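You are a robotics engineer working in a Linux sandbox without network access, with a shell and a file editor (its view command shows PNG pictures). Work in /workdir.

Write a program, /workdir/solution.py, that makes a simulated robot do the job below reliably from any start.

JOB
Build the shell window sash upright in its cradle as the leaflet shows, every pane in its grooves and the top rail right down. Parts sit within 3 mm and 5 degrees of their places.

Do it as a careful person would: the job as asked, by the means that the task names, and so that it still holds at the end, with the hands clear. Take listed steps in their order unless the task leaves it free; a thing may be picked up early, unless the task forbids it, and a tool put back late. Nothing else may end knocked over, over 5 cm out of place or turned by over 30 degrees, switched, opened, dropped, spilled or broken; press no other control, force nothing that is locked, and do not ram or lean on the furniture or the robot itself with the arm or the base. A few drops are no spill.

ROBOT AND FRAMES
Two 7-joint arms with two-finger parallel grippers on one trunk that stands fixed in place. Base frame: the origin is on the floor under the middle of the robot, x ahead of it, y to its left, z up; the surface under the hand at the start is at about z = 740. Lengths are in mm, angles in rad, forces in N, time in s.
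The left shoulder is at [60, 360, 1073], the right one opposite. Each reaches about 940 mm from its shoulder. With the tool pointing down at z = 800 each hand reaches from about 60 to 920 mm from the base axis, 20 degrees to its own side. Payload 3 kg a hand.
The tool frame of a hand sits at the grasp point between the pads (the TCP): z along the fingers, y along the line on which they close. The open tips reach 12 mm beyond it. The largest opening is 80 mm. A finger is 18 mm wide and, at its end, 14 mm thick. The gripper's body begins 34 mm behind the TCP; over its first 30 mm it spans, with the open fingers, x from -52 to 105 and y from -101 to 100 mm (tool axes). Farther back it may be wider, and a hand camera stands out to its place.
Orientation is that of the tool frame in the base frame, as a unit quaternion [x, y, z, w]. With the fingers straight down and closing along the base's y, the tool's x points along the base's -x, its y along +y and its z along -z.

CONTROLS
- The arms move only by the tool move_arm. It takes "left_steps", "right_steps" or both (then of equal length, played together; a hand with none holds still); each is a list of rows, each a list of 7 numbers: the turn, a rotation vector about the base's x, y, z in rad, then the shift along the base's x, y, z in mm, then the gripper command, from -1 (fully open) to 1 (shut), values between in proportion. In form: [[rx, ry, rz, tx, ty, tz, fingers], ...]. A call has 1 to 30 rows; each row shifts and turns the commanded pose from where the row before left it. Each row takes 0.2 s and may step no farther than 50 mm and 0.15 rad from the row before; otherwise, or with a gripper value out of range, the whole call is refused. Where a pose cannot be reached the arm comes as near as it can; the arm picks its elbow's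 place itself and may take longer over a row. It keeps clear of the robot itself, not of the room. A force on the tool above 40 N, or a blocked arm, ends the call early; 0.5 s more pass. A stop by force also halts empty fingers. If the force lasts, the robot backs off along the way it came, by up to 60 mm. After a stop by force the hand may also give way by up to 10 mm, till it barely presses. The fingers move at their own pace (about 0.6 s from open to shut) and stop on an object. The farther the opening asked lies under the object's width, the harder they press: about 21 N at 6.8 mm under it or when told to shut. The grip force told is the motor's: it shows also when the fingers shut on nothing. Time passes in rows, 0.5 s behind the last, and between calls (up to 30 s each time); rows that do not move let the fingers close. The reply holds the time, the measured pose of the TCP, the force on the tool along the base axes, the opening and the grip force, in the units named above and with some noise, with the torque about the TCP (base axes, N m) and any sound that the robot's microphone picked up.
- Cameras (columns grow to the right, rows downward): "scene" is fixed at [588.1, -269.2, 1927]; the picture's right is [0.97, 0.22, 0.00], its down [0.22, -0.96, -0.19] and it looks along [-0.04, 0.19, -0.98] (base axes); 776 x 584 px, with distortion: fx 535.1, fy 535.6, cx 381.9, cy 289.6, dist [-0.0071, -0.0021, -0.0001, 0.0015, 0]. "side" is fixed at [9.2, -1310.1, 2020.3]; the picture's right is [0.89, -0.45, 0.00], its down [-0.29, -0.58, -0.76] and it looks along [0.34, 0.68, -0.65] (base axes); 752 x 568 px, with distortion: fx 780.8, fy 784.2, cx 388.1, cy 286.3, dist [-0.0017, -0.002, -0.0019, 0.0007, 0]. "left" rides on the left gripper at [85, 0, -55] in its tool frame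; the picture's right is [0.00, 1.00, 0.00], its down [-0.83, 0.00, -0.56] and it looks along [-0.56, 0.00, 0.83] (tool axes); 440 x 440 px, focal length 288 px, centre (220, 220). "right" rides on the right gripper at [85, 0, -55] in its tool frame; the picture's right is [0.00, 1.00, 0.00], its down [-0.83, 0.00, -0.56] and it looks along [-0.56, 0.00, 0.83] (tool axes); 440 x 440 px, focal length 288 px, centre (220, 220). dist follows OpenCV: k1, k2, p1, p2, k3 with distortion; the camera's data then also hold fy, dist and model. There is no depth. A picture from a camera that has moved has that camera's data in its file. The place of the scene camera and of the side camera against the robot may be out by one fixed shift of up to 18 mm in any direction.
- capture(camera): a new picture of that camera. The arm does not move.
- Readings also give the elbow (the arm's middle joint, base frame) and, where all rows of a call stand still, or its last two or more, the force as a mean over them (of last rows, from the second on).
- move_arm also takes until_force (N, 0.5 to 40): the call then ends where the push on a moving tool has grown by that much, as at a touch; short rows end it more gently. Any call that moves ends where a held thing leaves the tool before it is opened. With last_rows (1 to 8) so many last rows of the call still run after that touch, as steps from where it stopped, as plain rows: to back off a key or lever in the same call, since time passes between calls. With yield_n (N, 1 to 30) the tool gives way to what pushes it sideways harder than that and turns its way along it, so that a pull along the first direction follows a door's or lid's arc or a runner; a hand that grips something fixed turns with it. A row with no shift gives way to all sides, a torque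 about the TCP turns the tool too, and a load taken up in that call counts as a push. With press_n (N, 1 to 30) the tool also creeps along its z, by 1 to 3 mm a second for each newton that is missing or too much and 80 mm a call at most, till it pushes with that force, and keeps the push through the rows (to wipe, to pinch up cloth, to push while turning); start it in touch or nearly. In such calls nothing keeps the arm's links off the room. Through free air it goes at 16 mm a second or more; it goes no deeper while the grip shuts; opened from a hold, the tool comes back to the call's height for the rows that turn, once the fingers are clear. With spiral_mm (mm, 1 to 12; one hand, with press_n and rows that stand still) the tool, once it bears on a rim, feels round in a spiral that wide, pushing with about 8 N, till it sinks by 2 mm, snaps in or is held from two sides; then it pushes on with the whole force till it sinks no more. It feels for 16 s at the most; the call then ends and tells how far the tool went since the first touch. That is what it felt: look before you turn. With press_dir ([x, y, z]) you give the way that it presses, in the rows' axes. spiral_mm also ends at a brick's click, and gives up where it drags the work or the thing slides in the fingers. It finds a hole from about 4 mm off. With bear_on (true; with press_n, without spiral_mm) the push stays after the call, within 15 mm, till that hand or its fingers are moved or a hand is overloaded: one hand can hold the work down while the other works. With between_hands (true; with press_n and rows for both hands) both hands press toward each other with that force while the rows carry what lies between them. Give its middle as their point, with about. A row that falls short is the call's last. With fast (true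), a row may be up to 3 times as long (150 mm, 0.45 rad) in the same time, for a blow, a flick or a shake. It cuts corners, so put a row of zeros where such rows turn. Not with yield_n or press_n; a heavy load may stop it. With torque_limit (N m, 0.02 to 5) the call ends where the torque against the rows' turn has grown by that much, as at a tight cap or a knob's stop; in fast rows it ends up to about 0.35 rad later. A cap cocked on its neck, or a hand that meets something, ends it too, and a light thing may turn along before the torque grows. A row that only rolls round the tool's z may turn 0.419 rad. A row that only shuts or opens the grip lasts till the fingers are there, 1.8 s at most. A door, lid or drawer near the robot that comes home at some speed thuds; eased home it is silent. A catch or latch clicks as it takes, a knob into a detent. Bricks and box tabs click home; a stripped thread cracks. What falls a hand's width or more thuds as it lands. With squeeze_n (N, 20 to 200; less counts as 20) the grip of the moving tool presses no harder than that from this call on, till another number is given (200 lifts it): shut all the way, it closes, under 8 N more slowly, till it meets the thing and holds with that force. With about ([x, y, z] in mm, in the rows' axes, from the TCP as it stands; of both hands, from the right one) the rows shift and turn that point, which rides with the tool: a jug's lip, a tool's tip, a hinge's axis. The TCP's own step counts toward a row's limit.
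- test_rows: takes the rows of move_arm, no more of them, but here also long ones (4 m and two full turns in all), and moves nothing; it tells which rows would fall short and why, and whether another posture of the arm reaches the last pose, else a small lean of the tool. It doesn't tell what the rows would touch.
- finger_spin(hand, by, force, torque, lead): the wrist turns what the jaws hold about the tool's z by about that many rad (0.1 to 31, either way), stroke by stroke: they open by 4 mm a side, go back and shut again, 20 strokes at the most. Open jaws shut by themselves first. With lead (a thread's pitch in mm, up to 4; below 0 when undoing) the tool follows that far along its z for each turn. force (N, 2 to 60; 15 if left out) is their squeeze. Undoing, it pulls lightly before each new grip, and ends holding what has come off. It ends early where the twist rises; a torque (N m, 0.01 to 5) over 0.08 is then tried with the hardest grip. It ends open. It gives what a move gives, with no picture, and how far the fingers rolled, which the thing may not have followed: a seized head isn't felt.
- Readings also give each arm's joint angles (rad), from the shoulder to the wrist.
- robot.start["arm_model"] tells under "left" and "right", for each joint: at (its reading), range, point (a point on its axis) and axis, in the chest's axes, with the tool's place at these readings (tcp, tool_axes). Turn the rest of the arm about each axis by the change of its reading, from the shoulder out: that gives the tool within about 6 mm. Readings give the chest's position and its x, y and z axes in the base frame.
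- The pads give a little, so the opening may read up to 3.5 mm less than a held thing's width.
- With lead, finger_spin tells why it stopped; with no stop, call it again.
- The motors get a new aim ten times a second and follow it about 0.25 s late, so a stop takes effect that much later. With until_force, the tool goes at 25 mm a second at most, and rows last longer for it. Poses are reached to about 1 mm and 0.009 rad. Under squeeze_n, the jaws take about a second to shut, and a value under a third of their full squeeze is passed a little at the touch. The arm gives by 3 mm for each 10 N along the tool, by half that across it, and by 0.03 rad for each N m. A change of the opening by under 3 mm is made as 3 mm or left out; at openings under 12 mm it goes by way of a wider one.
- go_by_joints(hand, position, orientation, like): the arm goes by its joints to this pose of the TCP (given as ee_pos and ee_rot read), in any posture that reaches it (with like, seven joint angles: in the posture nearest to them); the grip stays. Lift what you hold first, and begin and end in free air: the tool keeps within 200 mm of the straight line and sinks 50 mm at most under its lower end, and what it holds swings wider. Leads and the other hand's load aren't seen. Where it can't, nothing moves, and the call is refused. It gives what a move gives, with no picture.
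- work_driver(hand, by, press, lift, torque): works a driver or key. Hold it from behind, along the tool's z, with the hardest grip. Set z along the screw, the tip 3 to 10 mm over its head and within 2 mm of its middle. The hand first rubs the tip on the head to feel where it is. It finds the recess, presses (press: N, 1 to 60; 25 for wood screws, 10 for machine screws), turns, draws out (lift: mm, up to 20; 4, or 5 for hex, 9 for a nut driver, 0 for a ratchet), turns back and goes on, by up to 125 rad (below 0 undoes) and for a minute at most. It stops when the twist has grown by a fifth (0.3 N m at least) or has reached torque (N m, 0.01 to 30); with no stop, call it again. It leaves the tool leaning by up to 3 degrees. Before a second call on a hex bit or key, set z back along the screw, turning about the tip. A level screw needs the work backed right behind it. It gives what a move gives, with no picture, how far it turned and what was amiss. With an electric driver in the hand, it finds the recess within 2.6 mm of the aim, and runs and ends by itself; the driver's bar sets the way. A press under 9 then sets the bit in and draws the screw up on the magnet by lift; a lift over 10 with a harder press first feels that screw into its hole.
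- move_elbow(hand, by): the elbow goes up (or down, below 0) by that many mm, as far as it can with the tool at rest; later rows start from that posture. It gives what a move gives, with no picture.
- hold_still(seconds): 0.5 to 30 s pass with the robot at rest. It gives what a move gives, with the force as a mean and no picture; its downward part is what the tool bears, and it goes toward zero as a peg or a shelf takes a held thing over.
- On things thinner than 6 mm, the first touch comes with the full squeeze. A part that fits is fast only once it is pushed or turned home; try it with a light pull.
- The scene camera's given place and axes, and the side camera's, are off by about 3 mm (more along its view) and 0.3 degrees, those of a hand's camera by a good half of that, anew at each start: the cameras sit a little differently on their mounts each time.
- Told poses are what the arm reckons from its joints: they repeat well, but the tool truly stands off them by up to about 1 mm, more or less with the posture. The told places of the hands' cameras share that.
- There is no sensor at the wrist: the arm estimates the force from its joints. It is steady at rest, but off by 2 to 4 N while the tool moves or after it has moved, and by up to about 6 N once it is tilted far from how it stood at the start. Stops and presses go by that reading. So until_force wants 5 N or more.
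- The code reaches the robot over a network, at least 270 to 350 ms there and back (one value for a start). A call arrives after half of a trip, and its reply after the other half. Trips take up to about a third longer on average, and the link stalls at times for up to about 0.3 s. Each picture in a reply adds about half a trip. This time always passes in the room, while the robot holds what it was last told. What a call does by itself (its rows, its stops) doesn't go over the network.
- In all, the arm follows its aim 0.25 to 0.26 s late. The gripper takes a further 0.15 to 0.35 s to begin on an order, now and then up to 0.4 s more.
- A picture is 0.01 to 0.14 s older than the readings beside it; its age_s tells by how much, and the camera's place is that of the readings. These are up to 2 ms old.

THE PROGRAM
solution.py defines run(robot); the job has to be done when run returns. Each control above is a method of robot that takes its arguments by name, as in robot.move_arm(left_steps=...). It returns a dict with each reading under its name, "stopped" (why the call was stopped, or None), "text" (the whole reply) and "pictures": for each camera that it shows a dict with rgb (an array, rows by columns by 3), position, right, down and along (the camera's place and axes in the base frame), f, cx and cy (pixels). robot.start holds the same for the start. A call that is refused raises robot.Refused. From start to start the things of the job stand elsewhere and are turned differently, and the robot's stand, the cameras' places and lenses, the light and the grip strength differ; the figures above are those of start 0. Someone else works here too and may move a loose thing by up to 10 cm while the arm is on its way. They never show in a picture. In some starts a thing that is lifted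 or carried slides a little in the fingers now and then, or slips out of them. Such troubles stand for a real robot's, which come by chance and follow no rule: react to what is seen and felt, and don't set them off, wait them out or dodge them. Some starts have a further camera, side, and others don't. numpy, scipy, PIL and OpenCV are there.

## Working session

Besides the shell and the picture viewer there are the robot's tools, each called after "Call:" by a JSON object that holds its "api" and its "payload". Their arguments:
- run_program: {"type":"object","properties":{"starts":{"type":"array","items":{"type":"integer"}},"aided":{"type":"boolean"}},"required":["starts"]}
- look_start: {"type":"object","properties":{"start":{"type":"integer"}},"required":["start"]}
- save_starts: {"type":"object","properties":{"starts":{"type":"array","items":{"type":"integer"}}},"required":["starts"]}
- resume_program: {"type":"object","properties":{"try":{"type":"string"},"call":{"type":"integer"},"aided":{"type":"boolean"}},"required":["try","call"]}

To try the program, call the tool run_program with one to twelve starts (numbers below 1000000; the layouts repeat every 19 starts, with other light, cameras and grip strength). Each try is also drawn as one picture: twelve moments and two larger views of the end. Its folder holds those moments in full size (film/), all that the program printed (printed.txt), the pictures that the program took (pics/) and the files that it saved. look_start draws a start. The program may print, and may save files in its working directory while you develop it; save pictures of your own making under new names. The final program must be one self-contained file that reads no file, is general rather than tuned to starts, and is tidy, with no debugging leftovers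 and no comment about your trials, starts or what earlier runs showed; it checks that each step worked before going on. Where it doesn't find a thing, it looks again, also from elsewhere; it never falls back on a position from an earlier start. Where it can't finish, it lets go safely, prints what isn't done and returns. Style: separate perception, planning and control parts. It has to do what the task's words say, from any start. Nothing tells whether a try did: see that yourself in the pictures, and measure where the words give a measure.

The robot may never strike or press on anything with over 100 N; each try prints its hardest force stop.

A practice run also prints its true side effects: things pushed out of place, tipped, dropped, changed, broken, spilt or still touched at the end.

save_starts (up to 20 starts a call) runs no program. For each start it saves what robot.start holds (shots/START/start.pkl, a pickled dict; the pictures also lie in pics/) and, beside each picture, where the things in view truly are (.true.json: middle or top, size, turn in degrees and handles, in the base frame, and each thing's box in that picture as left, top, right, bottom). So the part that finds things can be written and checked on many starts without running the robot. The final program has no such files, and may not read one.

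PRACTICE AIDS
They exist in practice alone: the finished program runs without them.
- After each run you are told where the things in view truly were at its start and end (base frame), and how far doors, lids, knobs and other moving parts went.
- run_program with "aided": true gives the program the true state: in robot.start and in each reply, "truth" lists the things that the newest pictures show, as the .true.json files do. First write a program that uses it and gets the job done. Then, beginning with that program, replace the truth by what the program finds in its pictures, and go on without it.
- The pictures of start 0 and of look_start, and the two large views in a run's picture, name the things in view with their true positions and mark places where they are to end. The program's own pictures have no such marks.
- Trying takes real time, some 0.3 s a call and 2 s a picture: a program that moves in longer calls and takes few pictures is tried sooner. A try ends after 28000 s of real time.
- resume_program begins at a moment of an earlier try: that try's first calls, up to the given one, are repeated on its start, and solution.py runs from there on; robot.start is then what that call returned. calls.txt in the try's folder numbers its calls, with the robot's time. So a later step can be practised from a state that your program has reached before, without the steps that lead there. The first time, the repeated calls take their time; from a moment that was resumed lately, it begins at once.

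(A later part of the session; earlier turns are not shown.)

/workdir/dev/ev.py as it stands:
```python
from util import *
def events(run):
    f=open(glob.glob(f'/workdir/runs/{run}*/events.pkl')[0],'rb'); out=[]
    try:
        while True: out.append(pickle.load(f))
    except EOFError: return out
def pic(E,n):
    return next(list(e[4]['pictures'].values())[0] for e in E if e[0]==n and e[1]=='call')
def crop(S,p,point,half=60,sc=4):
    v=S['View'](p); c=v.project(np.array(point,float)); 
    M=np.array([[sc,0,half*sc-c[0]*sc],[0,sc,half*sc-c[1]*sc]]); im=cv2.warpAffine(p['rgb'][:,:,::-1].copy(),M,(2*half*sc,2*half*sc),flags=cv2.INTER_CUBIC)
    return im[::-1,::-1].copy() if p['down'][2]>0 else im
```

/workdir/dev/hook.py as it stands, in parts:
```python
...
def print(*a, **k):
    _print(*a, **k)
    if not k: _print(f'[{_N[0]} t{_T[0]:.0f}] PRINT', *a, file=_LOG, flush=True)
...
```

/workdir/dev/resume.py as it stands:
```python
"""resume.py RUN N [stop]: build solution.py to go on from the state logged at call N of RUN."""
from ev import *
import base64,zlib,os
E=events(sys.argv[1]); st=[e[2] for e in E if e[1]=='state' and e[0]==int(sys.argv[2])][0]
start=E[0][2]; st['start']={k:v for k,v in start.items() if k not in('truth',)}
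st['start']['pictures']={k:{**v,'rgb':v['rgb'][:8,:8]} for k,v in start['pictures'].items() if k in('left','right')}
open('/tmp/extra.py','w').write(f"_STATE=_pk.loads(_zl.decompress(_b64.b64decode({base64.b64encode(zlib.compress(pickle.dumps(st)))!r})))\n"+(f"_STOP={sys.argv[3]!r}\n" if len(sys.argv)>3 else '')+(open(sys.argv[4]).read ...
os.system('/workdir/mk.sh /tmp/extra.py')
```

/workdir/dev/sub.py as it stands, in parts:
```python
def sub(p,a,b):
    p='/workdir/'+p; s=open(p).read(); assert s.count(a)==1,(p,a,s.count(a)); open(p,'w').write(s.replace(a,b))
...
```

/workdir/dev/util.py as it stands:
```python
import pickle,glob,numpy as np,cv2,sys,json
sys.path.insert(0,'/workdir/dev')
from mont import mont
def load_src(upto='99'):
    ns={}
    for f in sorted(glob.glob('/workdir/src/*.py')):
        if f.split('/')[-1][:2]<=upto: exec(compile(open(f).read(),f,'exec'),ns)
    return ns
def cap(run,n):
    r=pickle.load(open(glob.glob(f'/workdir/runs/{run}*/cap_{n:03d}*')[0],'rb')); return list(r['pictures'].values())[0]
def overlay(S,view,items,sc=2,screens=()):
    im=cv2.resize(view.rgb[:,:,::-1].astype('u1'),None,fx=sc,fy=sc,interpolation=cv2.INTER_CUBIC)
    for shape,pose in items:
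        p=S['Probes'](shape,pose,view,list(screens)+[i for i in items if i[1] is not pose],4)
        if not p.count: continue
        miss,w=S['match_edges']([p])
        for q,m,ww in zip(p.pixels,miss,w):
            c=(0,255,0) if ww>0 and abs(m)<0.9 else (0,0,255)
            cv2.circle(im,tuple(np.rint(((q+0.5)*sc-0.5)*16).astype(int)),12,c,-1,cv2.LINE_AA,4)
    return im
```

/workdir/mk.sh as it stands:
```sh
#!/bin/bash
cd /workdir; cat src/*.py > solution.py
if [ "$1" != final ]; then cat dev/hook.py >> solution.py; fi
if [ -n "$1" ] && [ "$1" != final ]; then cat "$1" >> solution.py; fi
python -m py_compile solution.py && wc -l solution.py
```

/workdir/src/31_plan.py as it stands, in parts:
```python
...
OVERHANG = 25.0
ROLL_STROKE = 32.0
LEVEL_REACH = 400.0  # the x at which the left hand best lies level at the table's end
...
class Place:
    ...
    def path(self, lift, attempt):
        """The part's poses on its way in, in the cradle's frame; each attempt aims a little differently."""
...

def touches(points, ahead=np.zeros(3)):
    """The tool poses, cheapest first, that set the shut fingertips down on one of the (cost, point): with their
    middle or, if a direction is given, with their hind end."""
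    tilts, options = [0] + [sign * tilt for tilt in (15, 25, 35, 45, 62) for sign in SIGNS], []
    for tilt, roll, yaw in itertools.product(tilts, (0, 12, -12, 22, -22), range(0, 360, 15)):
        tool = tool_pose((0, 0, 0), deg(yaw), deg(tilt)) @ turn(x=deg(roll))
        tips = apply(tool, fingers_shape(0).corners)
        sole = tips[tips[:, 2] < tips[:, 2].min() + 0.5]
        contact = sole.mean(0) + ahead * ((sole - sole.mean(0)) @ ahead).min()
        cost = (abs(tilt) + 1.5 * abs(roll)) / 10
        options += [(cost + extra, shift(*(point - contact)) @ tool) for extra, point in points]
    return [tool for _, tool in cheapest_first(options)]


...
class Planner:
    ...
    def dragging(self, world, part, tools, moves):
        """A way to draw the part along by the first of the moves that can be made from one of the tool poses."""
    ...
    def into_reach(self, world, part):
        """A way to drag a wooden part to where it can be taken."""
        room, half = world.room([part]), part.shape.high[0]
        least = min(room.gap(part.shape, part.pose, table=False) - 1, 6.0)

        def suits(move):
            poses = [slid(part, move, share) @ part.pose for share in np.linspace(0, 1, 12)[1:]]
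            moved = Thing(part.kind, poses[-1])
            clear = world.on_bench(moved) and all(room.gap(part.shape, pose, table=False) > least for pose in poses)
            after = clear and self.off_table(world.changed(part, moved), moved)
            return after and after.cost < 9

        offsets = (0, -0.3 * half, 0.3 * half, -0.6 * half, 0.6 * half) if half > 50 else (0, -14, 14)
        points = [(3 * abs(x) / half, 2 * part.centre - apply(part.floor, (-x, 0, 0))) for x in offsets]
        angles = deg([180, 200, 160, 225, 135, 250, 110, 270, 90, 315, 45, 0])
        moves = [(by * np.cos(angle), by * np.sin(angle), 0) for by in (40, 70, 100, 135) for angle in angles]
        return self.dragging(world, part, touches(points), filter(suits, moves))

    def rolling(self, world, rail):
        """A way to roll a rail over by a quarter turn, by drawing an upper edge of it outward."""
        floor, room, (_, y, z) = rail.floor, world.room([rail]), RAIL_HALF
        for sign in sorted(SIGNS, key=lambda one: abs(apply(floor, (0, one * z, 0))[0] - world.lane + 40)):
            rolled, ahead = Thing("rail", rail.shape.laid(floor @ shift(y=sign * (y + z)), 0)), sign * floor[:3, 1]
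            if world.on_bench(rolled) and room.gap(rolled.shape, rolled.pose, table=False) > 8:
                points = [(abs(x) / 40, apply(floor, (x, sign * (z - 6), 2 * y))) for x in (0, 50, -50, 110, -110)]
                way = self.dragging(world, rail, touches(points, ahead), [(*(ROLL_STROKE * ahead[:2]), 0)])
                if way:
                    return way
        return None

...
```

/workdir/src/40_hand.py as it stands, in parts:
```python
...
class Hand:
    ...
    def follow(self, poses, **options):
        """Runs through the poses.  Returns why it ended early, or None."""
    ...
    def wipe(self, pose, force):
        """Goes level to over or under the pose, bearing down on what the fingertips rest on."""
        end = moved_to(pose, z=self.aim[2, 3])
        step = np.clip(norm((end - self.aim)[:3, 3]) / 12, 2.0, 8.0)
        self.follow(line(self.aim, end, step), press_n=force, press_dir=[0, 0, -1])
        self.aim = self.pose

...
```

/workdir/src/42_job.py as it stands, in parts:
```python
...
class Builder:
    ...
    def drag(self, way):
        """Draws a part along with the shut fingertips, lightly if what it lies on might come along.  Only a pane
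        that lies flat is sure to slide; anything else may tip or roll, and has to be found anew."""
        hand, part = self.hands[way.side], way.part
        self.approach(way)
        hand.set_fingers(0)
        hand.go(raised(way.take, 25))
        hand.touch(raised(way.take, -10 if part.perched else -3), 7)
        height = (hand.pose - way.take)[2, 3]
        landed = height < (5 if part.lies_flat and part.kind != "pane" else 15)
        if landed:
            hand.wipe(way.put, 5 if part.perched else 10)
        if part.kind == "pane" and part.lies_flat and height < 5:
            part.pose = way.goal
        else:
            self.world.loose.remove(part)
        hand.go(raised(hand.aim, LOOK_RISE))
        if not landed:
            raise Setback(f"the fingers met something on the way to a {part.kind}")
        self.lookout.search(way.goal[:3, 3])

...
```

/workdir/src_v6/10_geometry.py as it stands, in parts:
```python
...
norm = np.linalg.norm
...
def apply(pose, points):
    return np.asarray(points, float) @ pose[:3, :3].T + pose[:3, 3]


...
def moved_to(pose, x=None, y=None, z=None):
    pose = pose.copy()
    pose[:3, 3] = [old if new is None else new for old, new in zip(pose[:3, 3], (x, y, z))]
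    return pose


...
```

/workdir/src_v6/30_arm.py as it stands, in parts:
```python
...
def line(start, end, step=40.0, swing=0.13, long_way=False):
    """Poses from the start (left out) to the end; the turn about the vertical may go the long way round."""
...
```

```bash
cd /workdir && cat src/40_hand.py src/41_eyes.py
```

```text
# =============================================================================
# Control: the hands
# =============================================================================

class Setback(Exception):
    """A move or a check did not work out."""


class Slip(Setback):
    """A part left the hand."""


class Hand:
    """Moves one hand, and knows what it holds."""

    def __init__(self, robot, side, readings):
        self.robot, self.side, self.readings = robot, side, readings
        self.arm = Arm(robot.start, side)
        self.mount = camera_mount(robot.start["pictures"][side], self.width)
        self.aim, self.opening = self.pose, 80.0
        self.part = self.in_hand = None

    @property
    def pose(self):
        pose = shift(*self.readings[self.side + "_ee_pos"])
        pose[:3, :3] = Rotation.from_quat(self.readings[self.side + "_ee_rot"]).as_matrix()
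        return pose

    @property
    def joints(self):
        return np.array(self.readings[self.side + "_joint angles"])

    @property
    def width(self):
        return self.readings[self.side + "_grip_width"]

    @property
    def parked(self):
        return norm((self.pose - self.arm.rest)[:3, 3]) < 10

    @property
    def drift(self):
        """How far the arm has strayed from its elbow-up posture."""
        joints = self.arm.posture(self.pose)
        return 0.0 if joints is None else np.abs(joints - self.joints).max()

    def bodies(self):
        """The hand and its load as (shape, pose in the tool frame)."""
        hand = [(hand_shape(round(max(self.width, self.opening))), np.eye(4))]
        return hand + ([(self.part.shape, self.in_hand)] if self.part else [])

    def look(self):
        picture = self.robot.capture(camera=self.side)["pictures"][self.side]
        return View(picture, self.mount, self.width)

    def row_to(self, pose):
        """The row that brings the aim to the pose, in the figures that the robot takes."""
        spin, step = rotvec(pose @ inverse(self.aim)).round(4), (pose - self.aim)[:3, 3].round(1)
        self.aim = moved_to(turn(*spin) @ self.aim, *(self.aim[:3, 3] + step))
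        return spin.tolist() + step.tolist() + [1 - self.opening / 40]

    def follow(self, poses, **options):
        """Runs through the poses.  Returns why it ended early, or None."""
        for first in range(0, len(poses), 30):
            rows = [self.row_to(pose) for pose in poses[first:first + 30]]
            try:
                reply = self.robot.move_arm(**{self.side + "_steps": rows}, **options)
            except self.robot.Refused as refusal:
                self.aim = self.pose
                raise Setback(f"a move was refused: {refusal}") from None
            self.readings.update(reply)
            trouble = reply["stopped"] or ("out of reach" if "out of reach" in reply["text"] else None)
            trust = 1.0 if trouble else 0.0 if options else 0.25
            self.aim = self.aim @ twist(trust * difference(self.aim, self.pose))
            if self.part and self.width < (0.3 if self.part.kind == "pane" else 8.0):
                kind, self.part = self.part.kind, None
                raise Slip(f"the {kind} slipped out of the {self.side} hand")
            if trouble:
                return trouble
        return None

    def move(self, poses):
        trouble = self.follow(poses)
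        if trouble:
            raise Setback(f"the {self.side} arm was stopped: {trouble}")

    def go(self, pose, step=20.0):
        self.move(line(self.aim, pose, step))

    def feel(self, poses, force):
        """Goes slowly through the poses, but stops at a touch.  Returns how far short of the last it is."""
        self.follow([pose for a, b in chain([self.aim] + poses) for pose in line(a, b, 5.0, 0.03)], until_force=force)
        return norm((self.pose - poses[-1])[:3, 3])

    def touch(self, pose, force):
        """Feels its way to a pose, the last bit at a creep.  The force is an estimate, so a touch counts when
        it is felt twice in one place."""
        short = np.inf
        for _ in range(6):
            before, short = short, self.feel(line(self.aim, pose, 2.0)[-5:], force)
            if min(short, before - short) < 2:
                break
        return short

    def wipe(self, pose, force):
        """Goes level to over or under the pose, bearing down on what the fingertips rest on."""
        end = moved_to(pose, z=self.aim[2, 3])
        step = np.clip(norm((end - self.aim)[:3, 3]) / 12, 2.0, 8.0)
        self.follow(line(self.aim, end, step), press_n=force, press_dir=[0, 0, -1])
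        self.aim = self.pose

    def set_fingers(self, opening):
        self.opening = opening
        self.follow([self.aim])

    def straighten(self):
        """Brings the elbow back up."""
        pose = self.pose
        try:
            self.readings.update(self.robot.go_by_joints(
                hand=self.side, position=pose[:3, 3].tolist(), like=self.arm.posture(pose).tolist(),
                orientation=Rotation.from_matrix(pose[:3, :3]).as_quat().tolist()))
        except self.robot.Refused:
            self.readings.update(self.robot.move_elbow(hand=self.side, by=300))
        self.aim = self.pose


class Hands:
    """Takes the two hands about, clear of the things and of each other."""

    def __init__(self, robot):
        readings = dict(robot.start)
        self.both = {side: Hand(robot, side, readings) for side in SIDES}
        self.world = None

    def __getitem__(self, side):
        return self.both[side]

    def __iter__(self):
        return iter(self.both.values())

    def other(self, hand):
        return self.both[other_side(hand.side)]

    def room(self, hand, things=True):
        other, world = self.other(hand), self.world
        bounds = (world.wall, world.end) if world else (1000.0, np.inf)
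        return Room(world.things() if world and things else [], *bounds, (other.arm, other.joints))

    def route(self, hand, *stops):
        lane = self.world.lane if self.world else 450.0
        return find_route(hand.arm, hand.joints, hand.aim, stops, self.room(hand), hand.bodies(), lane)

    def travel(self, hand, *stops):
        """Goes to the first stop, fit to go on to the others.  The other hand makes way where it is near or
        no route is clear; failing that, this one starts from its rest."""
        room = self.room(hand, things=False)
        postures = [joints for joints in map(hand.arm.posture, stops) if joints is not None]
        gaps = [room.gap(hand_shape(80), pose, table=False) for pose in stops]
        if min(gaps + [room.arm_gap(hand.arm.balls(joints)) - 20 for joints in postures]) < 30:
            self.park(self.other(hand))
        poses = self.route(hand, *stops)
        for one in (self.other(hand), hand, self.other(hand)):
            if poses is None and self.park(one):
                poses = self.route(hand, *stops)
        if poses is None:
            raise Setback(f"no clear route for the {hand.side} hand")
        hand.move(poses)

    def park(self, hand):
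        """Brings a hand to its rest, elbow up.  Tells whether there was a route."""
        poses = [] if hand.parked else self.route(hand, hand.arm.rest)
        if poses is None:
            return False
        hand.move(poses)
        if hand.drift > 0.25:
            hand.straighten()
        return True

    def look(self, hand):
        view, other = hand.look(), self.other(hand)
        view.screens.append((hand_shape(round(other.width)), other.pose))
        return view

    def look_at(self, hand, target, stances):
        """A picture of the target from the first (distance, yaw, slope) that the hand can get to, or None."""
        room, tries = self.room(hand), 0
        hand.opening = 80.0
        for distance, yaw, slope in stances:
            pose = viewpoint(np.array(target, float), distance, deg(yaw), deg(slope))
            joints = hand.arm.posture(pose)
            within_reach = hand.arm.slack(joints) > 0.1
            if within_reach and min(room.gap(hand_shape(80), pose), room.arm_gap(hand.arm.balls(joints))) > 30:
                poses, tries = self.route(hand, pose), tries + 1
                if poses:
                    hand.move(poses)
                    return self.look(hand)
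                if tries == 3:
                    self.park(hand)
                if tries == 8:
                    break
        return None


# =============================================================================
# Control: looking
# =============================================================================

STOCK = ["rail"] * 2 + ["stile"] * 2 + ["mullion"] * 3 + ["bar"] * 4 + ["pane"] * 8
OVERVIEW = {"right": [(480, -60), (790, -60), (790, -460), (480, -460)], "left": [(480, 330), (790, 330)]}
FROM_ABOVE = [(450, 0, 10), (450, 0, 20), (450, 0, 30)]
ASLANT = [(distance, yaw, slope) for distance in (430, 500) for slope in (25, 35) for yaw in (40, -40, 20, -20)]
FROM_THE_FRONT = sorted(itertools.product((320, 350, 390, 440), (0, 8, 15, 22, 30, 42, 55), (70, 63, 77, 55)),
                        key=lambda stance: (stance[0] - 320) / 60 + stance[1] / 12 + abs(stance[2] - 70) / 14)


class Lookout:
    """Takes the pictures that keep the belief about the world true."""

    def __init__(self, hands):
        self.hands = hands

    @property
    def world(self):
        return self.hands.world

    def overview(self, stances):
        views = []
        for side, targets in OVERVIEW.items():
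            hand = self.hands[side]
            self.hands.park(self.hands.other(hand))
            views += [self.hands.look_at(hand, (x, y, TABLE), stances) for x, y in targets]
        return [view for view in views if view]

    def survey(self):
        """Finds the fixtures and the parts."""
        views = []
        for stances in (FROM_ABOVE, ASLANT):
            views += self.overview(stances)
            fixtures = find_fixtures(views)
            if len(fixtures) == 3:
                fixtures["margin"] = Thing("margin", fixtures["cradle"].pose)
                panes = [Thing("pane", fixtures["rack"].pose @ slot) for slot in RACK_SLOTS]
                self.hands.world = World(fixtures, panes)
                self.take_stock(views, stances is ASLANT)
                if not self.missing():
                    return
        if self.world is None:
            raise Setback("the cradle, the rack or the leaflet was not found")

    def missing(self):
        """The kinds of the parts whose whereabouts are unknown."""
        kinds = list(STOCK)
        for part in self.world.things() + [hand.part for hand in self.hands if hand.part]:
            if part.kind in kinds:
                kinds.remove(part.kind)
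        return kinds

    def find_again(self, hand, part):
        """Looks at a loose part from the hand that is over it.  Tells whether it is there."""
        world, views = self.world, [self.hands.look(hand)]
        if part.racked:
            fit = fit_rack(world.rack.pose, world.slots, PANE_CLOSE_UP, views, (), 7)
            if fit.clarity > CLEAR_RACK:
                world.move_rack(fit.pose)
            return fit.clarity > CLEAR_RACK
        fit = refit(part, views, screens_of(world.things(), part), 2.5)
        if fit.good(0.6):
            part.pose = fit.pose
        else:
            world.loose.remove(part)
        return fit.good(0.6)

    def check_rack(self, views):
        """Looks for the rack if the views show that it is not where it was."""
        world = self.world
        others = world.things([world.rack] + world.panes)
        fit = fit_rack(world.rack.pose, world.slots, SHAPES["pane"], views, screens_of(others), 0)
        if fit.count > 100 and fit.clarity < CLEAR_RACK + 0.1:
            fit = max(fit, find_rack(views, world.slots, others, heading(world.rack.pose)), key=lambda one: one.clarity)
        if fit.count > 100 and fit.clarity > CLEAR_RACK:
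            world.move_rack(fit.pose)

    def take_stock(self, views, heaped=False):
        """Strikes off the lying parts that are not where they were, and looks for all that are missing:
        on the table and, if they may be heaped, on top of other things."""
        world = self.world
        self.check_rack(views)
        for part in [part for part in world.loose if not part.racked]:
            fit = refit(part, views, screens_of(world.things(), part), 2.5)
            if fit.good(0.6, 30):
                part.pose = fit.pose
            elif fit.count >= 30:
                world.loose.remove(part)
        for level in (17, 32, 48) if heaped else (17,):
            if set(self.missing()) - {"pane"}:
                self.enter(find_wood(views, self.missing(), world.things(), level))
        if "pane" in self.missing():
            self.find_end()
            self.enter(find_panes(views, self.missing().count("pane"), world.things(), world.end))
        world.settle()

    def enter(self, found):
        """Takes finds into the world; those that are faint or lie oddly only if a closer look bears them out."""
        self.world.loose += found
        for part, support in found.items():
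            if (support < 0.75 or not part.lies_flat or part.on_its_side) and not self.inspect(part):
                self.world.loose.remove(part)

    def inspect(self, part):
        """Looks at a find from close by.  Tells whether it is there."""
        sideways = part.kind == "stile" and part.on_its_side
        yaws = np.degrees(sorted(wrap(heading(part.pose) + deg([90, -90, 60, -60, 120, -120, 30, -30])), key=abs))
        stances = list(itertools.product((260, 340), yaws, (45, 35) if sideways or part.racked else (20, 35, 5)))
        others = self.world.things([part])
        for hand in sorted(self.hands, key=lambda one: -OUTWARD[one.side] * part.centre[1]):
            self.hands.park(self.hands.other(hand))
            view = self.hands.look_at(hand, part.centre, stances)
            fit = (fit_in_slot if part.racked else refit)(part, [view] if view else [], screens_of(others), 4.0)
            if fit.good(0.75) and (not part.fallen or is_fallen_pane(fit.pose, [view], others, self.world.end)):
                part.pose = fit.pose
                pose = turned_to_groove(part, view, screens_of(others)) if sideways else fit.pose
                if pose is not None:
                    part.pose = pose
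                    return True
        return False

    def find_end(self):
        """Finds the table's left end, if that is not known yet."""
        world, hand = self.world, self.hands["left"]
        for stances in (FROM_ABOVE, ASLANT):
            if world.end == np.inf:
                view = self.hands.look_at(hand, world.cradle.centre + (-230, 560, 0), stances)
                if view:
                    world.end = find_table_end(view, world.cradle.centre + (-270, 300, 0), screens_of(world.things()))

    def look_round(self, point):
        """Takes stock of what lies round a point.  Returns the views."""
        hand = self.hands["left" if point[1] > 0 else "right"]
        self.hands.park(self.hands.other(hand))
        views = [self.hands.look_at(hand, (*point[:2], TABLE), [(400, 0, 10)] + FROM_ABOVE + ASLANT)]
        views = [view for view in views if view]
        self.take_stock(views)
        return views

    def look_everywhere(self, views):
        """Adds to the views till no part is missing."""
        for stances in (FROM_ABOVE, ASLANT):
            if self.missing():
                views = views + self.overview(stances)
                self.take_stock(views, stances is ASLANT)

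    def search(self, point):
        self.look_everywhere(self.look_round(point))

    def align(self, view):
        """Sets a view right against what stands of the sash.  Tells whether that worked."""
        world = self.world
        members = [(part.shape, place.pose) for place, part in world.built.items() if part.kind != "pane"]
        screens = [part for part in world.built.values() if part.kind == "pane"] + [world.cradle] * bool(members)
        held = [(hand.part.shape, hand.pose @ hand.in_hand) for hand in self.hands if hand.part]
        sash = Shape.joined(members or [(world.cradle.shape, np.eye(4))])
        return align_view(view, sash, world.cradle.pose, screens_of(screens) + held)

    def watch(self, hand, place, skip=0):
        """A picture of a place from the front."""
        target = self.world.goal(place)[:3, 3] + (0, 0, 0.5 * place.rise - 30 * (place.kind in ("stile", "mullion")))
        stances = [(distance, -OUTWARD[hand.side] * yaw, slope)
                   for distance, yaw, slope in FROM_THE_FRONT if yaw >= skip]
        view = self.hands.look_at(hand, target, stances)
        if view:
            self.align(view)
        return view

    def locate_held(self, hand, place, attempt):
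        """Where the held part is against the sash, as a pose in the tool frame."""
        outside = self.watch(self.hands.other(hand), place, 22 * (attempt % 3 == 2))
        own = self.hands.look(hand)
        aligned = self.align(own)
        views = [outside] if outside else []
        if hand.part.kind != "pane" and (aligned or not views):
            views.append(own)
        if not views:
            return hand.in_hand
        fit = fit_held(hand.part, own.tool @ hand.in_hand, own.tool, views, screens_of(self.world.things()))
        if not fit.good(0.55, 20):
            return None
        if fit.good(0.75, 20):
            hand.in_hand = inverse(own.tool) @ fit.pose
        return inverse(hand.pose) @ fit.pose

    def height(self, hand, place):
        """How far a built part stands above its place; None if the hand's camera can't find it there."""
        heights, from_the_front = [], (hand.pose @ CAMERA_IN_TOOL)[2, 2] > -0.65
        for skip in (None, 22, 0) if from_the_front else (0, 22):
            view = self.hands.look(hand) if skip is None else self.watch(hand, place, skip)
            if view and (skip is not None or self.align(view)):
                height = height_above(self.world.built[place], place.entry + 4, view, self.world.things())
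                heights += [] if height is None else [height]
            if len(heights) == 2 or min(heights, default=np.inf) < place.play:
                break
        return min(heights, default=None)
```

Call:
{"api": "resume_program", "payload": {"try": "032_start87", "call": 381, "aided": true}}

```text
start 87: the program ran to its end; ended at 1549 s after 106 calls; force stops 1, the hardest at 40 N; side effects: none; picture: runs/033_start87/film.png
truly, at the start (base frame, mm): sash rail middle [499.0, -13.0, 754.0], turned -86.0 degrees; sash rail middle [678.0, -63.0, 754.0], turned -98.0 degrees; sash stile middle [509.0, -390.0, 753.0], turned -94.0 degrees; sash mullion middle [613.0, -390.0, 748.0], turned -90.0 degrees; sash mullion middle [765.0, -476.0, 748.0], turned -58.0 degrees; sash mullion middle [365.0, -293.0, 748.0], turned -107.0 degrees; sash stile middle [568.0, -354.0, 753.0], turned -86.0 degrees; shell pane middle [526.0, 342.0, 779.0], turned -93.0 degrees; shell pane middle [520.0, 254.0, 779.0], turned -93.0 degrees; shell pane middle [582.0, 339.0, 779.0], turned -93.0 degrees; shell pane middle [576.0, 251.0, 779.0], turned -93.0 degrees; shell pane middle [638.0, 335.0, 779.0], turned -93.0 degrees; shell pane middle [632.0, 248.0, 779.0], turned -93.0 degrees; shell pane middle [693.0, 332.0, 779.0], turned -93.0 degrees; shell pane middle [688.0, 244.0, 779.0], turned -93.0 degrees; short bar middle [780.0, 165.0, 747.0], turned -109.0 degrees
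truly, at the end (base frame, mm): sash rail middle [583.0, -50.0, 930.0], turned -90.0 degrees; sash rail middle [583.0, -50.0, 769.0], turned -90.0 degrees; sash stile middle [583.0, 107.0, 849.0], turned -4.0 degrees; sash mullion middle [583.0, -126.0, 849.0], turned -158.0 degrees; sash mullion middle [583.0, -50.0, 849.0], turned 30.0 degrees; sash mullion middle [583.0, 26.0, 849.0], turned 71.0 degrees; sash stile middle [583.0, -207.0, 849.0], turned -113.0 degrees; shell pane middle [583.0, -12.0, 812.0], turned -90.0 degrees; shell pane middle [583.0, 64.0, 812.0], turned -90.0 degrees; shell pane middle [583.0, -165.0, 812.0], turned -90.0 degrees; shell pane middle [583.0, -88.0, 812.0], turned -91.0 degrees; shell pane middle [582.0, -12.0, 885.0], turned -90.0 degrees; shell pane middle [583.0, 64.0, 885.0], turned -90.0 degrees; shell pane middle [583.0, -164.0, 885.0], turned -90.0 degrees; shell pane middle [584.0, -88.0, 885.0], turned -90.0 degrees; short bar middle [582.0, -12.0, 849.0], turned 90.0 degrees
The sash is built.
```

```bash
cd /workdir && grep -v 'until_force\| sash v' runs/033_start87/log.txt | cut -c1-260 | head -80; cat runs/033_start87/printed.txt
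```

```text
[381 t0] == drag rail to [451.3 -24.1 754. ] right from [521.3 -24.1 754. ] tilt 15 cost 0.0 lift 0.0 open 30 cpu 107 wall 3202
[384 t1104]  fit find_again rail v1 0.97/0.98/0.62/788 [ 0.3 -0.1  0.2] [-0.  -0.   0.1]  truth-fit [-0.6  1.3 -0.2]
[385 t1106]  fingers 0.0 20.3
[387 t1110]  feel 7 [-0.4  0.3  3.5] [ 0.2  0.  -0.1] F [0.0, -0.2, 8.0]
[388 t1111]  feel 7 [-0.3  0.4  3.5] [-0.1 -0.2  0. ] F [-0.9, 0.6, 8.2]
[389 t1113] move_arm {'press_n': 10, 'press_dir': [0, 0, -1]} stopped in row 4 (right hand): the force on the tool passed its limit at 40 N (the readings are from after the
[392 t1119] stock rack[605. 294. 740.] rail[521. -24. 754.] missing []
[392 t1119] == drag rail to [450.7 -23.5 754. ] right from [520.7 -23.5 754. ] tilt 15 cost 0.0 lift 0.0 open 30 cpu 202 wall 3387
[396 t1166]  fit find_again rail v1 0.97/0.93/0.61/772 [ 0.6 -0.6  0.2] [ 0.  -0.   0.1]  truth-fit [-1.2  1.1 -0.2]
[397 t1168]  fingers 0.0 18.1
[399 t1172]  feel 7 [0.6 0.1 3.5] [-0.   0.2  0.2] F [-0.1, -0.9, 2.8]
[400 t1173]  feel 7 [0.4 0.2 3.5] [ 0.2 -0.1 -0.3] F [0.5, -1.0, 3.5]
[406 t1188]  fit inspect rail v1 0.79/0.71/0.59/523 [-0.5 -0.3  0.5] [ 0. -0.  0.]  truth-fit [-0.3  0.8 -0.6]
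[406 t1188]  fit inspect rail v1 0.76/0.34/0.56/509 [-0.1  3.6  0.3] [ 0. -0.  0.]  truth-fit [ -0.3 -10.7  -0.9]
[406 t1188]  fit inspect rail v1 0.79/0.42/0.57/512 [-0.1 -2.7  0.3] [ 0. -0. -0.]  truth-fit [-0.  11.6 -0.9]
[406 t1188]  fit inspect rail v1 0.77/0.47/0.56/506 [-0.1  3.8  0.3] [ 0. -0.  0.]  truth-fit [ -0.4 -19.   -0.9]
[406 t1188]  fit inspect rail v1 0.81/0.35/0.58/508 [-0.2  1.   0.3] [ 0. -0.  0.]  truth-fit [ 0.1 15.9 -0.9]
[406 t1188]  fit inspect rail v1 0.77/0.47/0.56/507 [-0.2 -3.   0.3] [-0. -0.  0.]  truth-fit [ -0.4 -20.1  -0.9]
[406 t1188]  fit inspect rail v1 0.82/0.33/0.59/488 [-0.2 -3.9  0.3] [-0. -0.  0.] 
[406 t1188]  fit inspect rail v1 0.77/0.46/0.57/484 [-0.1  2.9  0.3] [ 0. -0.  0.] 
[406 t1188]  fit inspect rail v1 0.82/0.53/0.59/490 [-0.2 -0.5  0.3] [ 0. -0.  0.] 
[406 t1188]  fit inspect rail v1 0.77/0.47/0.57/476 [-0.1  1.4  0.3] [-0. -0.  0.] 
[406 t1188]  fit inspect rail v1 0.83/0.50/0.59/473 [-0.2 -0.4  0.3] [ 0. -0.  0.] 
[406 t1188]  fit inspect rail v1 0.77/0.39/0.57/468 [-0.1  0.3  0.3] [-0. -0.  0.] 
[406 t1188]  fit inspect rail v1 0.82/0.53/0.58/470 [-0.1  0.2  0.3] [ 0. -0.  0.] 
[406 t1188]  fit inspect rail v1 0.77/0.52/0.56/458 [-0.2 -0.4  0.3] [-0. -0. -0.] 
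[406 t1188]  fit inspect rail v1 0.81/0.45/0.58/459 [-0.1  0.2  0.3] [ 0. -0.  0.] 
[406 t1188]  fit inspect rail v1 0.77/0.44/0.56/443 [-0.2 -0.6  0.3] [-0. -0.  0.] 
[406 t1188]  fit inspect rail v1 0.80/0.38/0.56/444 [-0.2 -2.9  0.2] [ 0. -0.  0.] 
[406 t1188]  fit inspect rail v1 0.70/0.23/0.53/429 [-0.1  0.9  0.3] [-0. -0. -0.] 
[406 t1188]  fit inspect rail v1 0.77/0.46/0.55/430 [-0.2 -2.4  0.2] [ 0. -0.  0.] 
[406 t1188]  fit inspect rail v1 0.71/0.37/0.53/427 [-0.2 -3.7  0.3] [-0. -0. -0.] 
[406 t1188]  fit inspect rail v1 0.78/0.46/0.55/430 [-0.1  3.6  0.3] [ 0. -0.  0.] 
[406 t1188] stock rack[605. 294. 740.] rail[500. -24. 753.]p0r90 missing []
[406 t1188] == drag rail to [468.3 -23.4 753. ] left from [500.3 -23.8 753. ] tilt 0 cost 0.0 lift 0.0 open 30 cpu 238 wall 3519
[410 t1228]  fit find_again rail v1 0.97/0.81/0.61/869 [-1.3 -0.1  0.6] [ 0.  -0.  -0.2]  truth-fit [ 1.   0.9 -0.6]
[411 t1230]  fingers 0.0 18.3
[413 t1234]  feel 7 [0.5 0.  3. ] [ 0.1 -0.1 -0.1] F [-1.2, 0.2, 2.1]
[414 t1236]  feel 7 [0.5 0.1 3. ] [-0.1  0.1 -0.3] F [-0.3, -0.1, 1.9]
[421 t1256]  fit inspect rail v1 0.80/0.79/0.58/524 [-0.9 -0.1  0.5] [ 0. -0. -0.]  truth-fit [-0.6  1.1 -0.6]
[421 t1256] stock rack[605. 294. 740.] rail[503. -24. 753.]p0r90 missing []
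[421 t1256] == drag rail to [470.6 -24.  753. ] left from [502.6 -24.1 753. ] tilt 0 cost 0.0 lift 0.0 open 30 cpu 274 wall 3658
[424 t1296]  fit find_again rail v1 0.98/0.94/0.63/869 [-0.9  1.2  0.5] [ 0.  -0.  -0.2]  truth-fit [ 0.2 -0.1 -0.5]
[425 t1298]  fingers 0.0 20.7
[427 t1302]  feel 7 [ 0.3 -0.3  3.2] [-0.   0.1 -0.2] F [0.9, 0.8, 2.2]
[428 t1304]  feel 7 [ 0.5 -0.4  3.1] [-0.1 -0.2  0. ] F [0.6, 0.3, 7.5]
[435 t1323]  fit inspect rail v1 0.76/0.84/0.56/522 [-0.4 -0.4  0.4] [ 0. -0.  0.]  truth-fit [-1.   0.9 -0.5]
[435 t1323] stock rack[605. 294. 740.] rail[501. -24. 753.]p0r90 missing []
[435 t1323] == drag rail to [469.  -23.7 753. ] left from [501.  -23.9 753. ] tilt 0 cost 0.0 lift 0.0 open 30 cpu 305 wall 3794
[438 t1359]  fit find_again rail v1 1.00/0.94/0.65/871 [-1.1  1.2  0.6] [-0.  -0.  -0.2]  truth-fit [ 0.1 -0.3 -0.6]
[439 t1361]  fingers 0.0 20.9
[441 t1366]  feel 7 [ 0.1 -0.6  3.2] [ 0.  -0.1 -0. ] F [-0.3, -0.5, 1.1]
[442 t1367]  feel 7 [ 0.1 -0.4  3.1] [ 0.  -0.2 -0. ] F [-1.6, 1.7, 7.0]
[447 t1380] stock rack[605. 294. 740.] rail[477. -24. 754.] missing []
[447 t1380] == drag rail to [436.7 -24.1 754. ] left from [476.7 -24.1 754. ] tilt 0 cost 0.0 lift 0.0 open 30 cpu 342 wall 3908
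[450 t1419]  fit find_again rail v1 1.00/0.95/0.74/846 [-0.8  0.4  0.3] [-0.  -0.  -0.1]  truth-fit [ 0.2 -0.4 -0.3]
[451 t1421]  fingers 0.0 20.1
[453 t1426]  feel 7 [0.5 0.1 3.5] [-0.2  0.   0.1] F [-0.4, 0.7, 2.1]
[454 t1427]  feel 7 [0.7 0.  3.5] [0.1 0.  0.1] F [-0.2, 0.3, 1.1]
[459 t1441] stock rack[605. 294. 740.] rail[470. -26. 754.] missing []
[459 t1441] == drag rail to [430.2 -26.  754. ] left from [470.2 -26.  754. ] tilt 0 cost 0.0 lift 0.0 open 30 cpu 375 wall 4072
[462 t1480]  fit find_again rail v1 1.00/0.95/0.74/841 [-0.8  1.   0.4] [ 0.  -0.  -0.2]  truth-fit [-16.5  -0.    4.6]
[463 t1482]  fingers 0.0 20.6
[465 t1486]  feel 7 [-0.2 -0.5  3.4] [-0.1  0.  -0.2] F [1.0, 0.0, 0.2]
[466 t1488]  feel 7 [-0.1 -0.5  3.4] [-0.  -0.1  0.2] F [0.6, -0.3, -0.4]
[471 t1502] stock rack[605. 294. 740.] rail[465. -27. 754.] missing []
[471 t1502] == top rail right from [464.5 -27.4 754. ] tilt 0 cost 5.7 lift 0.0 open 52 cpu 377 wall 4188
[474 t1514]  fit find_again rail v1 0.97/0.87/0.74/553 [-0.4 -0.7  0.7] [ 0. -0. -0.]  truth-fit [-0.1  1.1 -0.7]
[476 t1518]  feel 9 [ 0.2  0.1 -0.2] [-0.   0.   0.1] F [0.5, -0.5, 2.4]
[477 t1520]  fingers 26.0 25.8
[480 t1529]  watch (array([ 273. ,  -52.6, 1031.2]), np.float64(-0.0))
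[481 t1529]  fit fit_held rail v1 0.98/0.96/0.63/163 [ 0.2  0.6 -0.4] [ 0. -0.  0.]  truth-fit [-0.3  1.3 -0.7]
[481 t1529]  fit fit_held rail v1 0.98/0.96/0.63/164 [ 0.2  0.7 -0.4] [ 0. -0. -0.]  truth-fit [-0.3  1.2 -0.7]
[481 t1529]  fit fit_held rail v1 0.98/0.96/0.63/162 [ 0.1  0.  -0. ] [ 0. -0. -0.]  truth-fit [-0.4  1.2 -0.7]
[482 t1534]  feel 12 [ 0.7 -0.2  2.3] [0.1 0.  0.1] F [-0.7, -1.5, 7.6]
[485 t1538]  fit height_by_edges rail v1 0.89/0.91/0.56/379 [0.  0.1 0.1] [0.1 0.  0. ]  truth-fit [-0.1  1.2  0.1]
[485 t1538]  height top rail 0.3
[487 t1549] PRINT The sash is built.
[487 t1549] end wall 4334
The sash is built.
```

View /workdir/runs/033_start87/film.png

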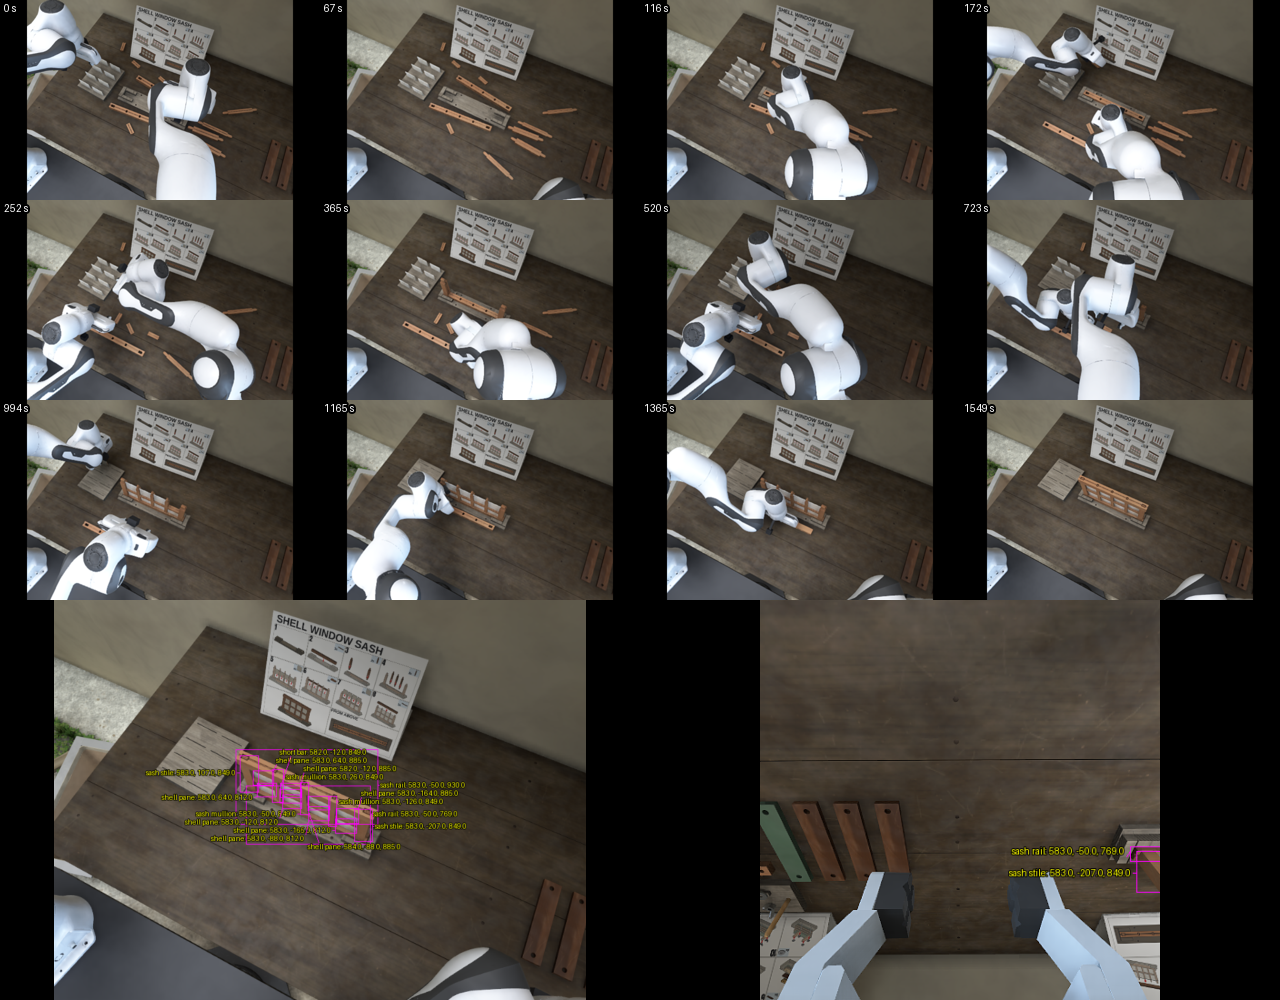

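```bash
cd /workdir/dev && cat > /tmp/q.py <<'E'
import sys; sys.path.insert(0,'/workdir/dev')
from ev import *
E=events('033_start87')
for e in E:
    if e[1]=='call' and e[0] in list(range(388,392))+list(range(400,404))+list(range(414,418))+list(range(428,432))+list(range(442,446))+list(range(454,458)):
        n,_,name,k,r=e
        side='left' if 'left_steps' in k else 'right'
        rails=[(x['centre'],x.get('turned') or x.get('turn')) for x in r.get('truth',[]) if 'rail' in x['name'] and x['centre'][0]<560]
        print(n,name,len(k.get(side+'_steps',[])),{a:b for a,b in k.items() if 'steps' not in a},r.get(side+'_ee_pos'),r.get(side+'_ft_force'),rails,r.get('stopped'))
E
python /tmp/q.py
```

```text
388 move_arm 1 {'until_force': 7} [524.0, 79.7, 782.4] [-0.9, 0.6, 8.2] [([521.0, -23.0, 754.0], None)] None
389 move_arm 13 {'press_n': 10, 'press_dir': [0, 0, -1]} [516.7, 78.7, 782.5] [0.6, 0.2, 1.4] [([520.0, -23.0, 754.0], None)] stopped in row 4 (right hand): the force on the tool passed its limit at 40 N (the readings are from after the stop); the commanded pose is now the measured one
390 move_arm 4 {} [516.3, 79.3, 857.3] [1.1, -0.5, -0.7] [([520.0, -23.0, 754.0], None)] None
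391 move_arm 17 {} [436.7, -24.3, 1049.2] [0.6, 0.0, 1.2] [([520.0, -23.0, 754.0], None)] None
400 move_arm 2 {'until_force': 7} [524.3, 79.7, 782.5] [0.5, -1.0, 3.5] [([521.0, -23.0, 754.0], None)] stopped in row 2 (right hand): the force on the tool changed by as much as was asked; the commanded pose now lies on the row's line, as far along as the tool got
401 move_arm 13 {'press_n': 10, 'press_dir': [0, 0, -1]} [453.7, 80.0, 776.1] [1.9, -1.2, 2.2] [([500.0, -23.0, 753.0], None)] None
402 move_arm 4 {} [452.8, 79.8, 851.0] [0.0, 0.1, -0.1] [([500.0, -23.0, 753.0], None)] None
403 move_arm 11 {} [435.9, -23.9, 1048.9] [0.8, -1.0, 0.0] [([500.0, -23.0, 753.0], None)] None
414 move_arm 2 {'until_force': 7} [483.8, -23.5, 778.8] [-0.3, -0.1, 1.9] [([500.0, -23.0, 753.0], None)] stopped in row 2 (left hand): the force on the tool changed by as much as was asked; the commanded pose now lies on the row's line, as far along as the tool got
415 move_arm 13 {'press_n': 10, 'press_dir': [0, 0, -1]} [452.4, -23.1, 765.7] [0.0, 0.7, 0.8] [([502.0, -23.0, 753.0], None)] None
416 move_arm 4 {} [452.4, -22.4, 841.0] [0.7, 0.5, -2.1] [([502.0, -23.0, 753.0], None)] None
417 move_arm 18 {} [299.7, 559.9, 1080.3] [1.1, 0.6, -1.0] [([502.0, -23.0, 753.0], None)] None
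428 move_arm 2 {'until_force': 7} [486.7, -23.2, 778.8] [0.6, 0.3, 7.5] [([503.0, -23.0, 753.0], None)] None
429 move_arm 13 {'press_n': 10, 'press_dir': [0, 0, -1]} [454.9, -23.6, 763.6] [2.0, 0.9, -0.1] [([500.0, -23.0, 753.0], None)] None
430 move_arm 4 {} [454.9, -23.0, 838.0] [-0.5, -0.2, -1.4] [([500.0, -23.0, 753.0], None)] None
431 move_arm 18 {} [300.0, 559.9, 1079.6] [1.0, 0.0, -2.2] [([500.0, -23.0, 753.0], None)] None
442 move_arm 2 {'until_force': 7} [484.4, -23.0, 778.9] [-1.6, 1.7, 7.0] [([500.0, -23.0, 753.0], None)] stopped in row 2 (left hand): the force on the tool changed by as much as was asked; the commanded pose now lies on the row's line, as far along as the tool got
443 move_arm 13 {'press_n': 10, 'press_dir': [0, 0, -1]} [453.8, -23.4, 770.0] [2.5, -0.6, 1.0] [] None
444 move_arm 4 {} [453.8, -23.3, 845.0] [0.4, 0.7, -1.5] [([476.0, -24.0, 754.0], None)] None
445 move_arm 18 {} [299.4, 559.6, 1080.2] [0.4, 0.0, -0.2] [([476.0, -24.0, 754.0], None)] None
454 move_arm 2 {'until_force': 7} [476.5, -23.6, 781.0] [-0.2, 0.3, 1.1] [([476.0, -24.0, 754.0], None)] stopped in row 2 (left hand): the force on the tool changed by as much as was asked; the commanded pose now lies on the row's line, as far along as the tool got
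455 move_arm 13 {'press_n': 10, 'press_dir': [0, 0, -1]} [436.4, -23.5, 781.0] [0.8, 1.5, 6.9] [([453.0, -25.0, 759.0], None)] None
456 move_arm 4 {} [436.6, -23.6, 853.8] [0.4, 0.9, -0.8] [] None
457 move_arm 23 {} [300.0, 559.6, 1077.6] [0.1, -0.8, 1.0] [] None
```

```bash
cd /workdir/dev && cat sub.py && cat > e.py <<'E'
from sub import *
sub('src/31_plan.py','''def touches(points, ahead=np.zeros(3)):
    """The tool poses, cheapest first, that set the shut fingertips down on one of the (cost, point): with their
    middle or, if a direction is given, with their hind end."""
''','''def touches(points):
    """The tool poses, cheapest first, that set the shut fingertips down on one of the (cost, point)."""
''')
sub('src/31_plan.py','''        sole = tips[tips[:, 2] < tips[:, 2].min() + 0.5]
        contact = sole.mean(0) + ahead * ((sole - sole.mean(0)) @ ahead).min()
''','''        contact = tips[tips[:, 2] < tips[:, 2].min() + 0.5].mean(0)
''')
sub('src/31_plan.py','ROLL_STROKE = 32.0','ROLL_STROKE = 52.0')
sub('src/31_plan.py','''by drawing an upper edge of it outward.''','''by drawing its top across, best by the hind edge.''')
sub('src/31_plan.py','''                points = [(abs(x) / 40, apply(floor, (x, sign * (z - 6), 2 * y))) for x in (0, 50, -50, 110, -110)]
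                way = self.dragging(world, rail, touches(points, ahead), [(*(ROLL_STROKE * ahead[:2]), 0)])
''','''                points = [(abs(x) / 60 + cost, apply(floor, (x, -sign * back, 2 * y)))
                          for x in (0, 60, -60, 110, -110) for cost, back in ((0, z - 4), (2, 0))]
                way = self.dragging(world, rail, touches(points), [(*(ROLL_STROKE * ahead[:2]), 0)])
''')
sub('src/31_plan.py','for by in (40, 70, 100, 135)','for by in (52, 75, 100, 135)')
sub('src/40_hand.py','''    def wipe(self, pose, force):
        """Goes level to over or under the pose, bearing down on what the fingertips rest on."""
        end = moved_to(pose, z=self.aim[2, 3])
        step = np.clip(norm((end - self.aim)[:3, 3]) / 12, 2.0, 8.0)
        self.follow(line(self.aim, end, step), press_n=force, press_dir=[0, 0, -1])
''','''    def wipe(self, pose, force, step):
        """Goes level to over or under the pose, bearing down on what the fingertips rest on."""
        self.follow(line(self.aim, moved_to(pose, z=self.aim[2, 3]), step), press_n=force, press_dir=[0, 0, -1])
''')
sub('src/42_job.py','''            hand.wipe(way.put, 5 if part.perched else 10)
        if part.kind == "pane" and part.lies_flat and height < 5:
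''','''            hand.wipe(way.put, 5 if part.perched else 10, 8.0 if slides else 2.5)
        if slides:
''')
sub('src/42_job.py','''        if landed:
''','''        slides = part.kind == "pane" and part.lies_flat and height < 5
        if landed:
''')
E
python e.py && sed -n '/def drag/,/# ---- building/p' ../src/42_job.py && grep -n "def perched" -A6 ../src/*.py && grep -n "def lies_flat" -A6 ../src/*.py; diff <(sed -n '/def wipe/,/def set_f/p' ../src_v6/40_hand.py) <(sed -n '/def wipe/,/def set_f/p' ../src/40_hand.py)
```

```text
def sub(p,a,b):
    p='/workdir/'+p; s=open(p).read(); assert s.count(a)==1,(p,a,s.count(a)); open(p,'w').write(s.replace(a,b))
def between(p,a,b,new):
    p='/workdir/'+p; s=open(p).read(); i=s.index(a); j=s.index(b,i) if b else len(s); open(p,'w').write(s[:i]+new+s[j:])
    def drag(self, way):
        """Draws a part along with the shut fingertips, lightly if what it lies on might come along.  Only a pane
        that lies flat is sure to slide; anything else may tip or roll, and has to be found anew."""
        hand, part = self.hands[way.side], way.part
        self.approach(way)
        hand.set_fingers(0)
        hand.go(raised(way.take, 25))
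        hand.touch(raised(way.take, -10 if part.perched else -3), 7)
        height = (hand.pose - way.take)[2, 3]
        landed = height < (5 if part.lies_flat and part.kind != "pane" else 15)
        slides = part.kind == "pane" and part.lies_flat and height < 5
        if landed:
            hand.wipe(way.put, 5 if part.perched else 10, 8.0 if slides else 2.5)
        if slides:
            part.pose = way.goal
        else:
            self.world.loose.remove(part)
        hand.go(raised(hand.aim, LOOK_RISE))
        if not landed:
            raise Setback(f"the fingers met something on the way to a {part.kind}")
        self.lookout.search(way.goal[:3, 3])

    # ---- building ----
../src/10_geometry.py:309:    def perched(self):
../src/10_geometry.py-310-        """Whether it is a pane that lies level on top of something."""
../src/10_geometry.py-311-        return self.kind == "pane" and abs(self.pose[2, 1]) > 0.997 and self.centre[2] > TABLE + 10
../src/10_geometry.py-312-
../src/10_geometry.py-313-
../src/10_geometry.py-314-def facing_out(pane):
../src/10_geometry.py-315-    """A fallen pane's pose with its z toward the edge to take it by: the highest, or else the leftmost."""
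../src/10_geometry.py:292:    def lies_flat(self):
../src/10_geometry.py-293-        return np.abs(apply(self.pose, self.shape.corners) - apply(self.flat, self.shape.corners)).max() < 2.5
../src/10_geometry.py-294-
../src/10_geometry.py-295-    @property
../src/10_geometry.py-296-    def on_its_side(self):
../src/10_geometry.py-297-        return abs(self.flat[2, 2]) < 0.5
../src/10_geometry.py-298-
1c1
<     def wipe(self, pose, force):
---
>     def wipe(self, pose, force, step):
3c3
<         self.follow(line(self.aim, moved_to(pose, z=self.aim[2, 3]), 8.0), press_n=force, press_dir=[0, 0, -1])
---
>         self.follow(line(self.aim, moved_to(pose, z=self.aim[2, 3]), step), press_n=force, press_dir=[0, 0, -1])
```

```bash
cd /workdir/dev && python resume.py 032_start87 381
```

```text
2446 solution.py
```

Call:
{"api": "resume_program", "payload": {"try": "032_start87", "call": 381, "aided": true}}

```text
start 87: the program ran to its end; ended at 1925 s after 211 calls; force stops 1, the hardest at 40 N; side effects: none; picture: runs/034_start87/film.png
truly, at the start (base frame, mm): sash rail middle [499.0, -13.0, 754.0], turned -86.0 degrees; sash rail middle [678.0, -63.0, 754.0], turned -98.0 degrees; sash stile middle [509.0, -390.0, 753.0], turned -94.0 degrees; sash mullion middle [613.0, -390.0, 748.0], turned -90.0 degrees; sash mullion middle [765.0, -476.0, 748.0], turned -58.0 degrees; sash mullion middle [365.0, -293.0, 748.0], turned -107.0 degrees; sash stile middle [568.0, -354.0, 753.0], turned -86.0 degrees; shell pane middle [526.0, 342.0, 779.0], turned -93.0 degrees; shell pane middle [520.0, 254.0, 779.0], turned -93.0 degrees; shell pane middle [582.0, 339.0, 779.0], turned -93.0 degrees; shell pane middle [576.0, 251.0,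 779.0], turned -93.0 degrees; shell pane middle [638.0, 335.0, 779.0], turned -93.0 degrees; shell pane middle [632.0, 248.0, 779.0], turned -93.0 degrees; shell pane middle [693.0, 332.0, 779.0], turned -93.0 degrees; shell pane middle [688.0, 244.0, 779.0], turned -93.0 degrees; short bar middle [780.0, 165.0, 747.0], turned -109.0 degrees
truly, at the end (base frame, mm): sash rail middle [391.0, -33.0, 753.0], turned -94.0 degrees; sash rail middle [583.0, -50.0, 769.0], turned -90.0 degrees; sash stile middle [583.0, 107.0, 849.0], turned 94.0 degrees; sash mullion middle [583.0, -126.0, 849.0], turned 176.0 degrees; sash mullion middle [583.0, -50.0, 850.0], turned -90.0 degrees; sash mullion middle [583.0, 26.0, 850.0], turned -90.0 degrees; sash stile middle [583.0, -208.0, 849.0], turned 84.0 degrees; shell pane middle [583.0, -12.0, 812.0], turned -90.0 degrees; shell pane middle [583.0, 64.0, 812.0], turned -90.0 degrees; shell pane middle [583.0, -165.0, 812.0], turned -90.0 degrees; shell pane middle [583.0, -88.0, 812.0], turned -91.0 degrees; shell pane middle [582.0, -11.0, 885.0], turned -90.0 degrees; shell pane middle [583.0, 64.0, 885.0], turned -90.0 degrees; shell pane middle [582.0, -164.0, 885.0], turned -90.0 degrees; shell pane middle [583.0, -87.0, 885.0], turned -90.0 degrees; short bar middle [583.0, -12.0, 849.0], turned 90.0 degrees
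Giving up: there were too many setbacks at the top rail
Not done: top rail
```

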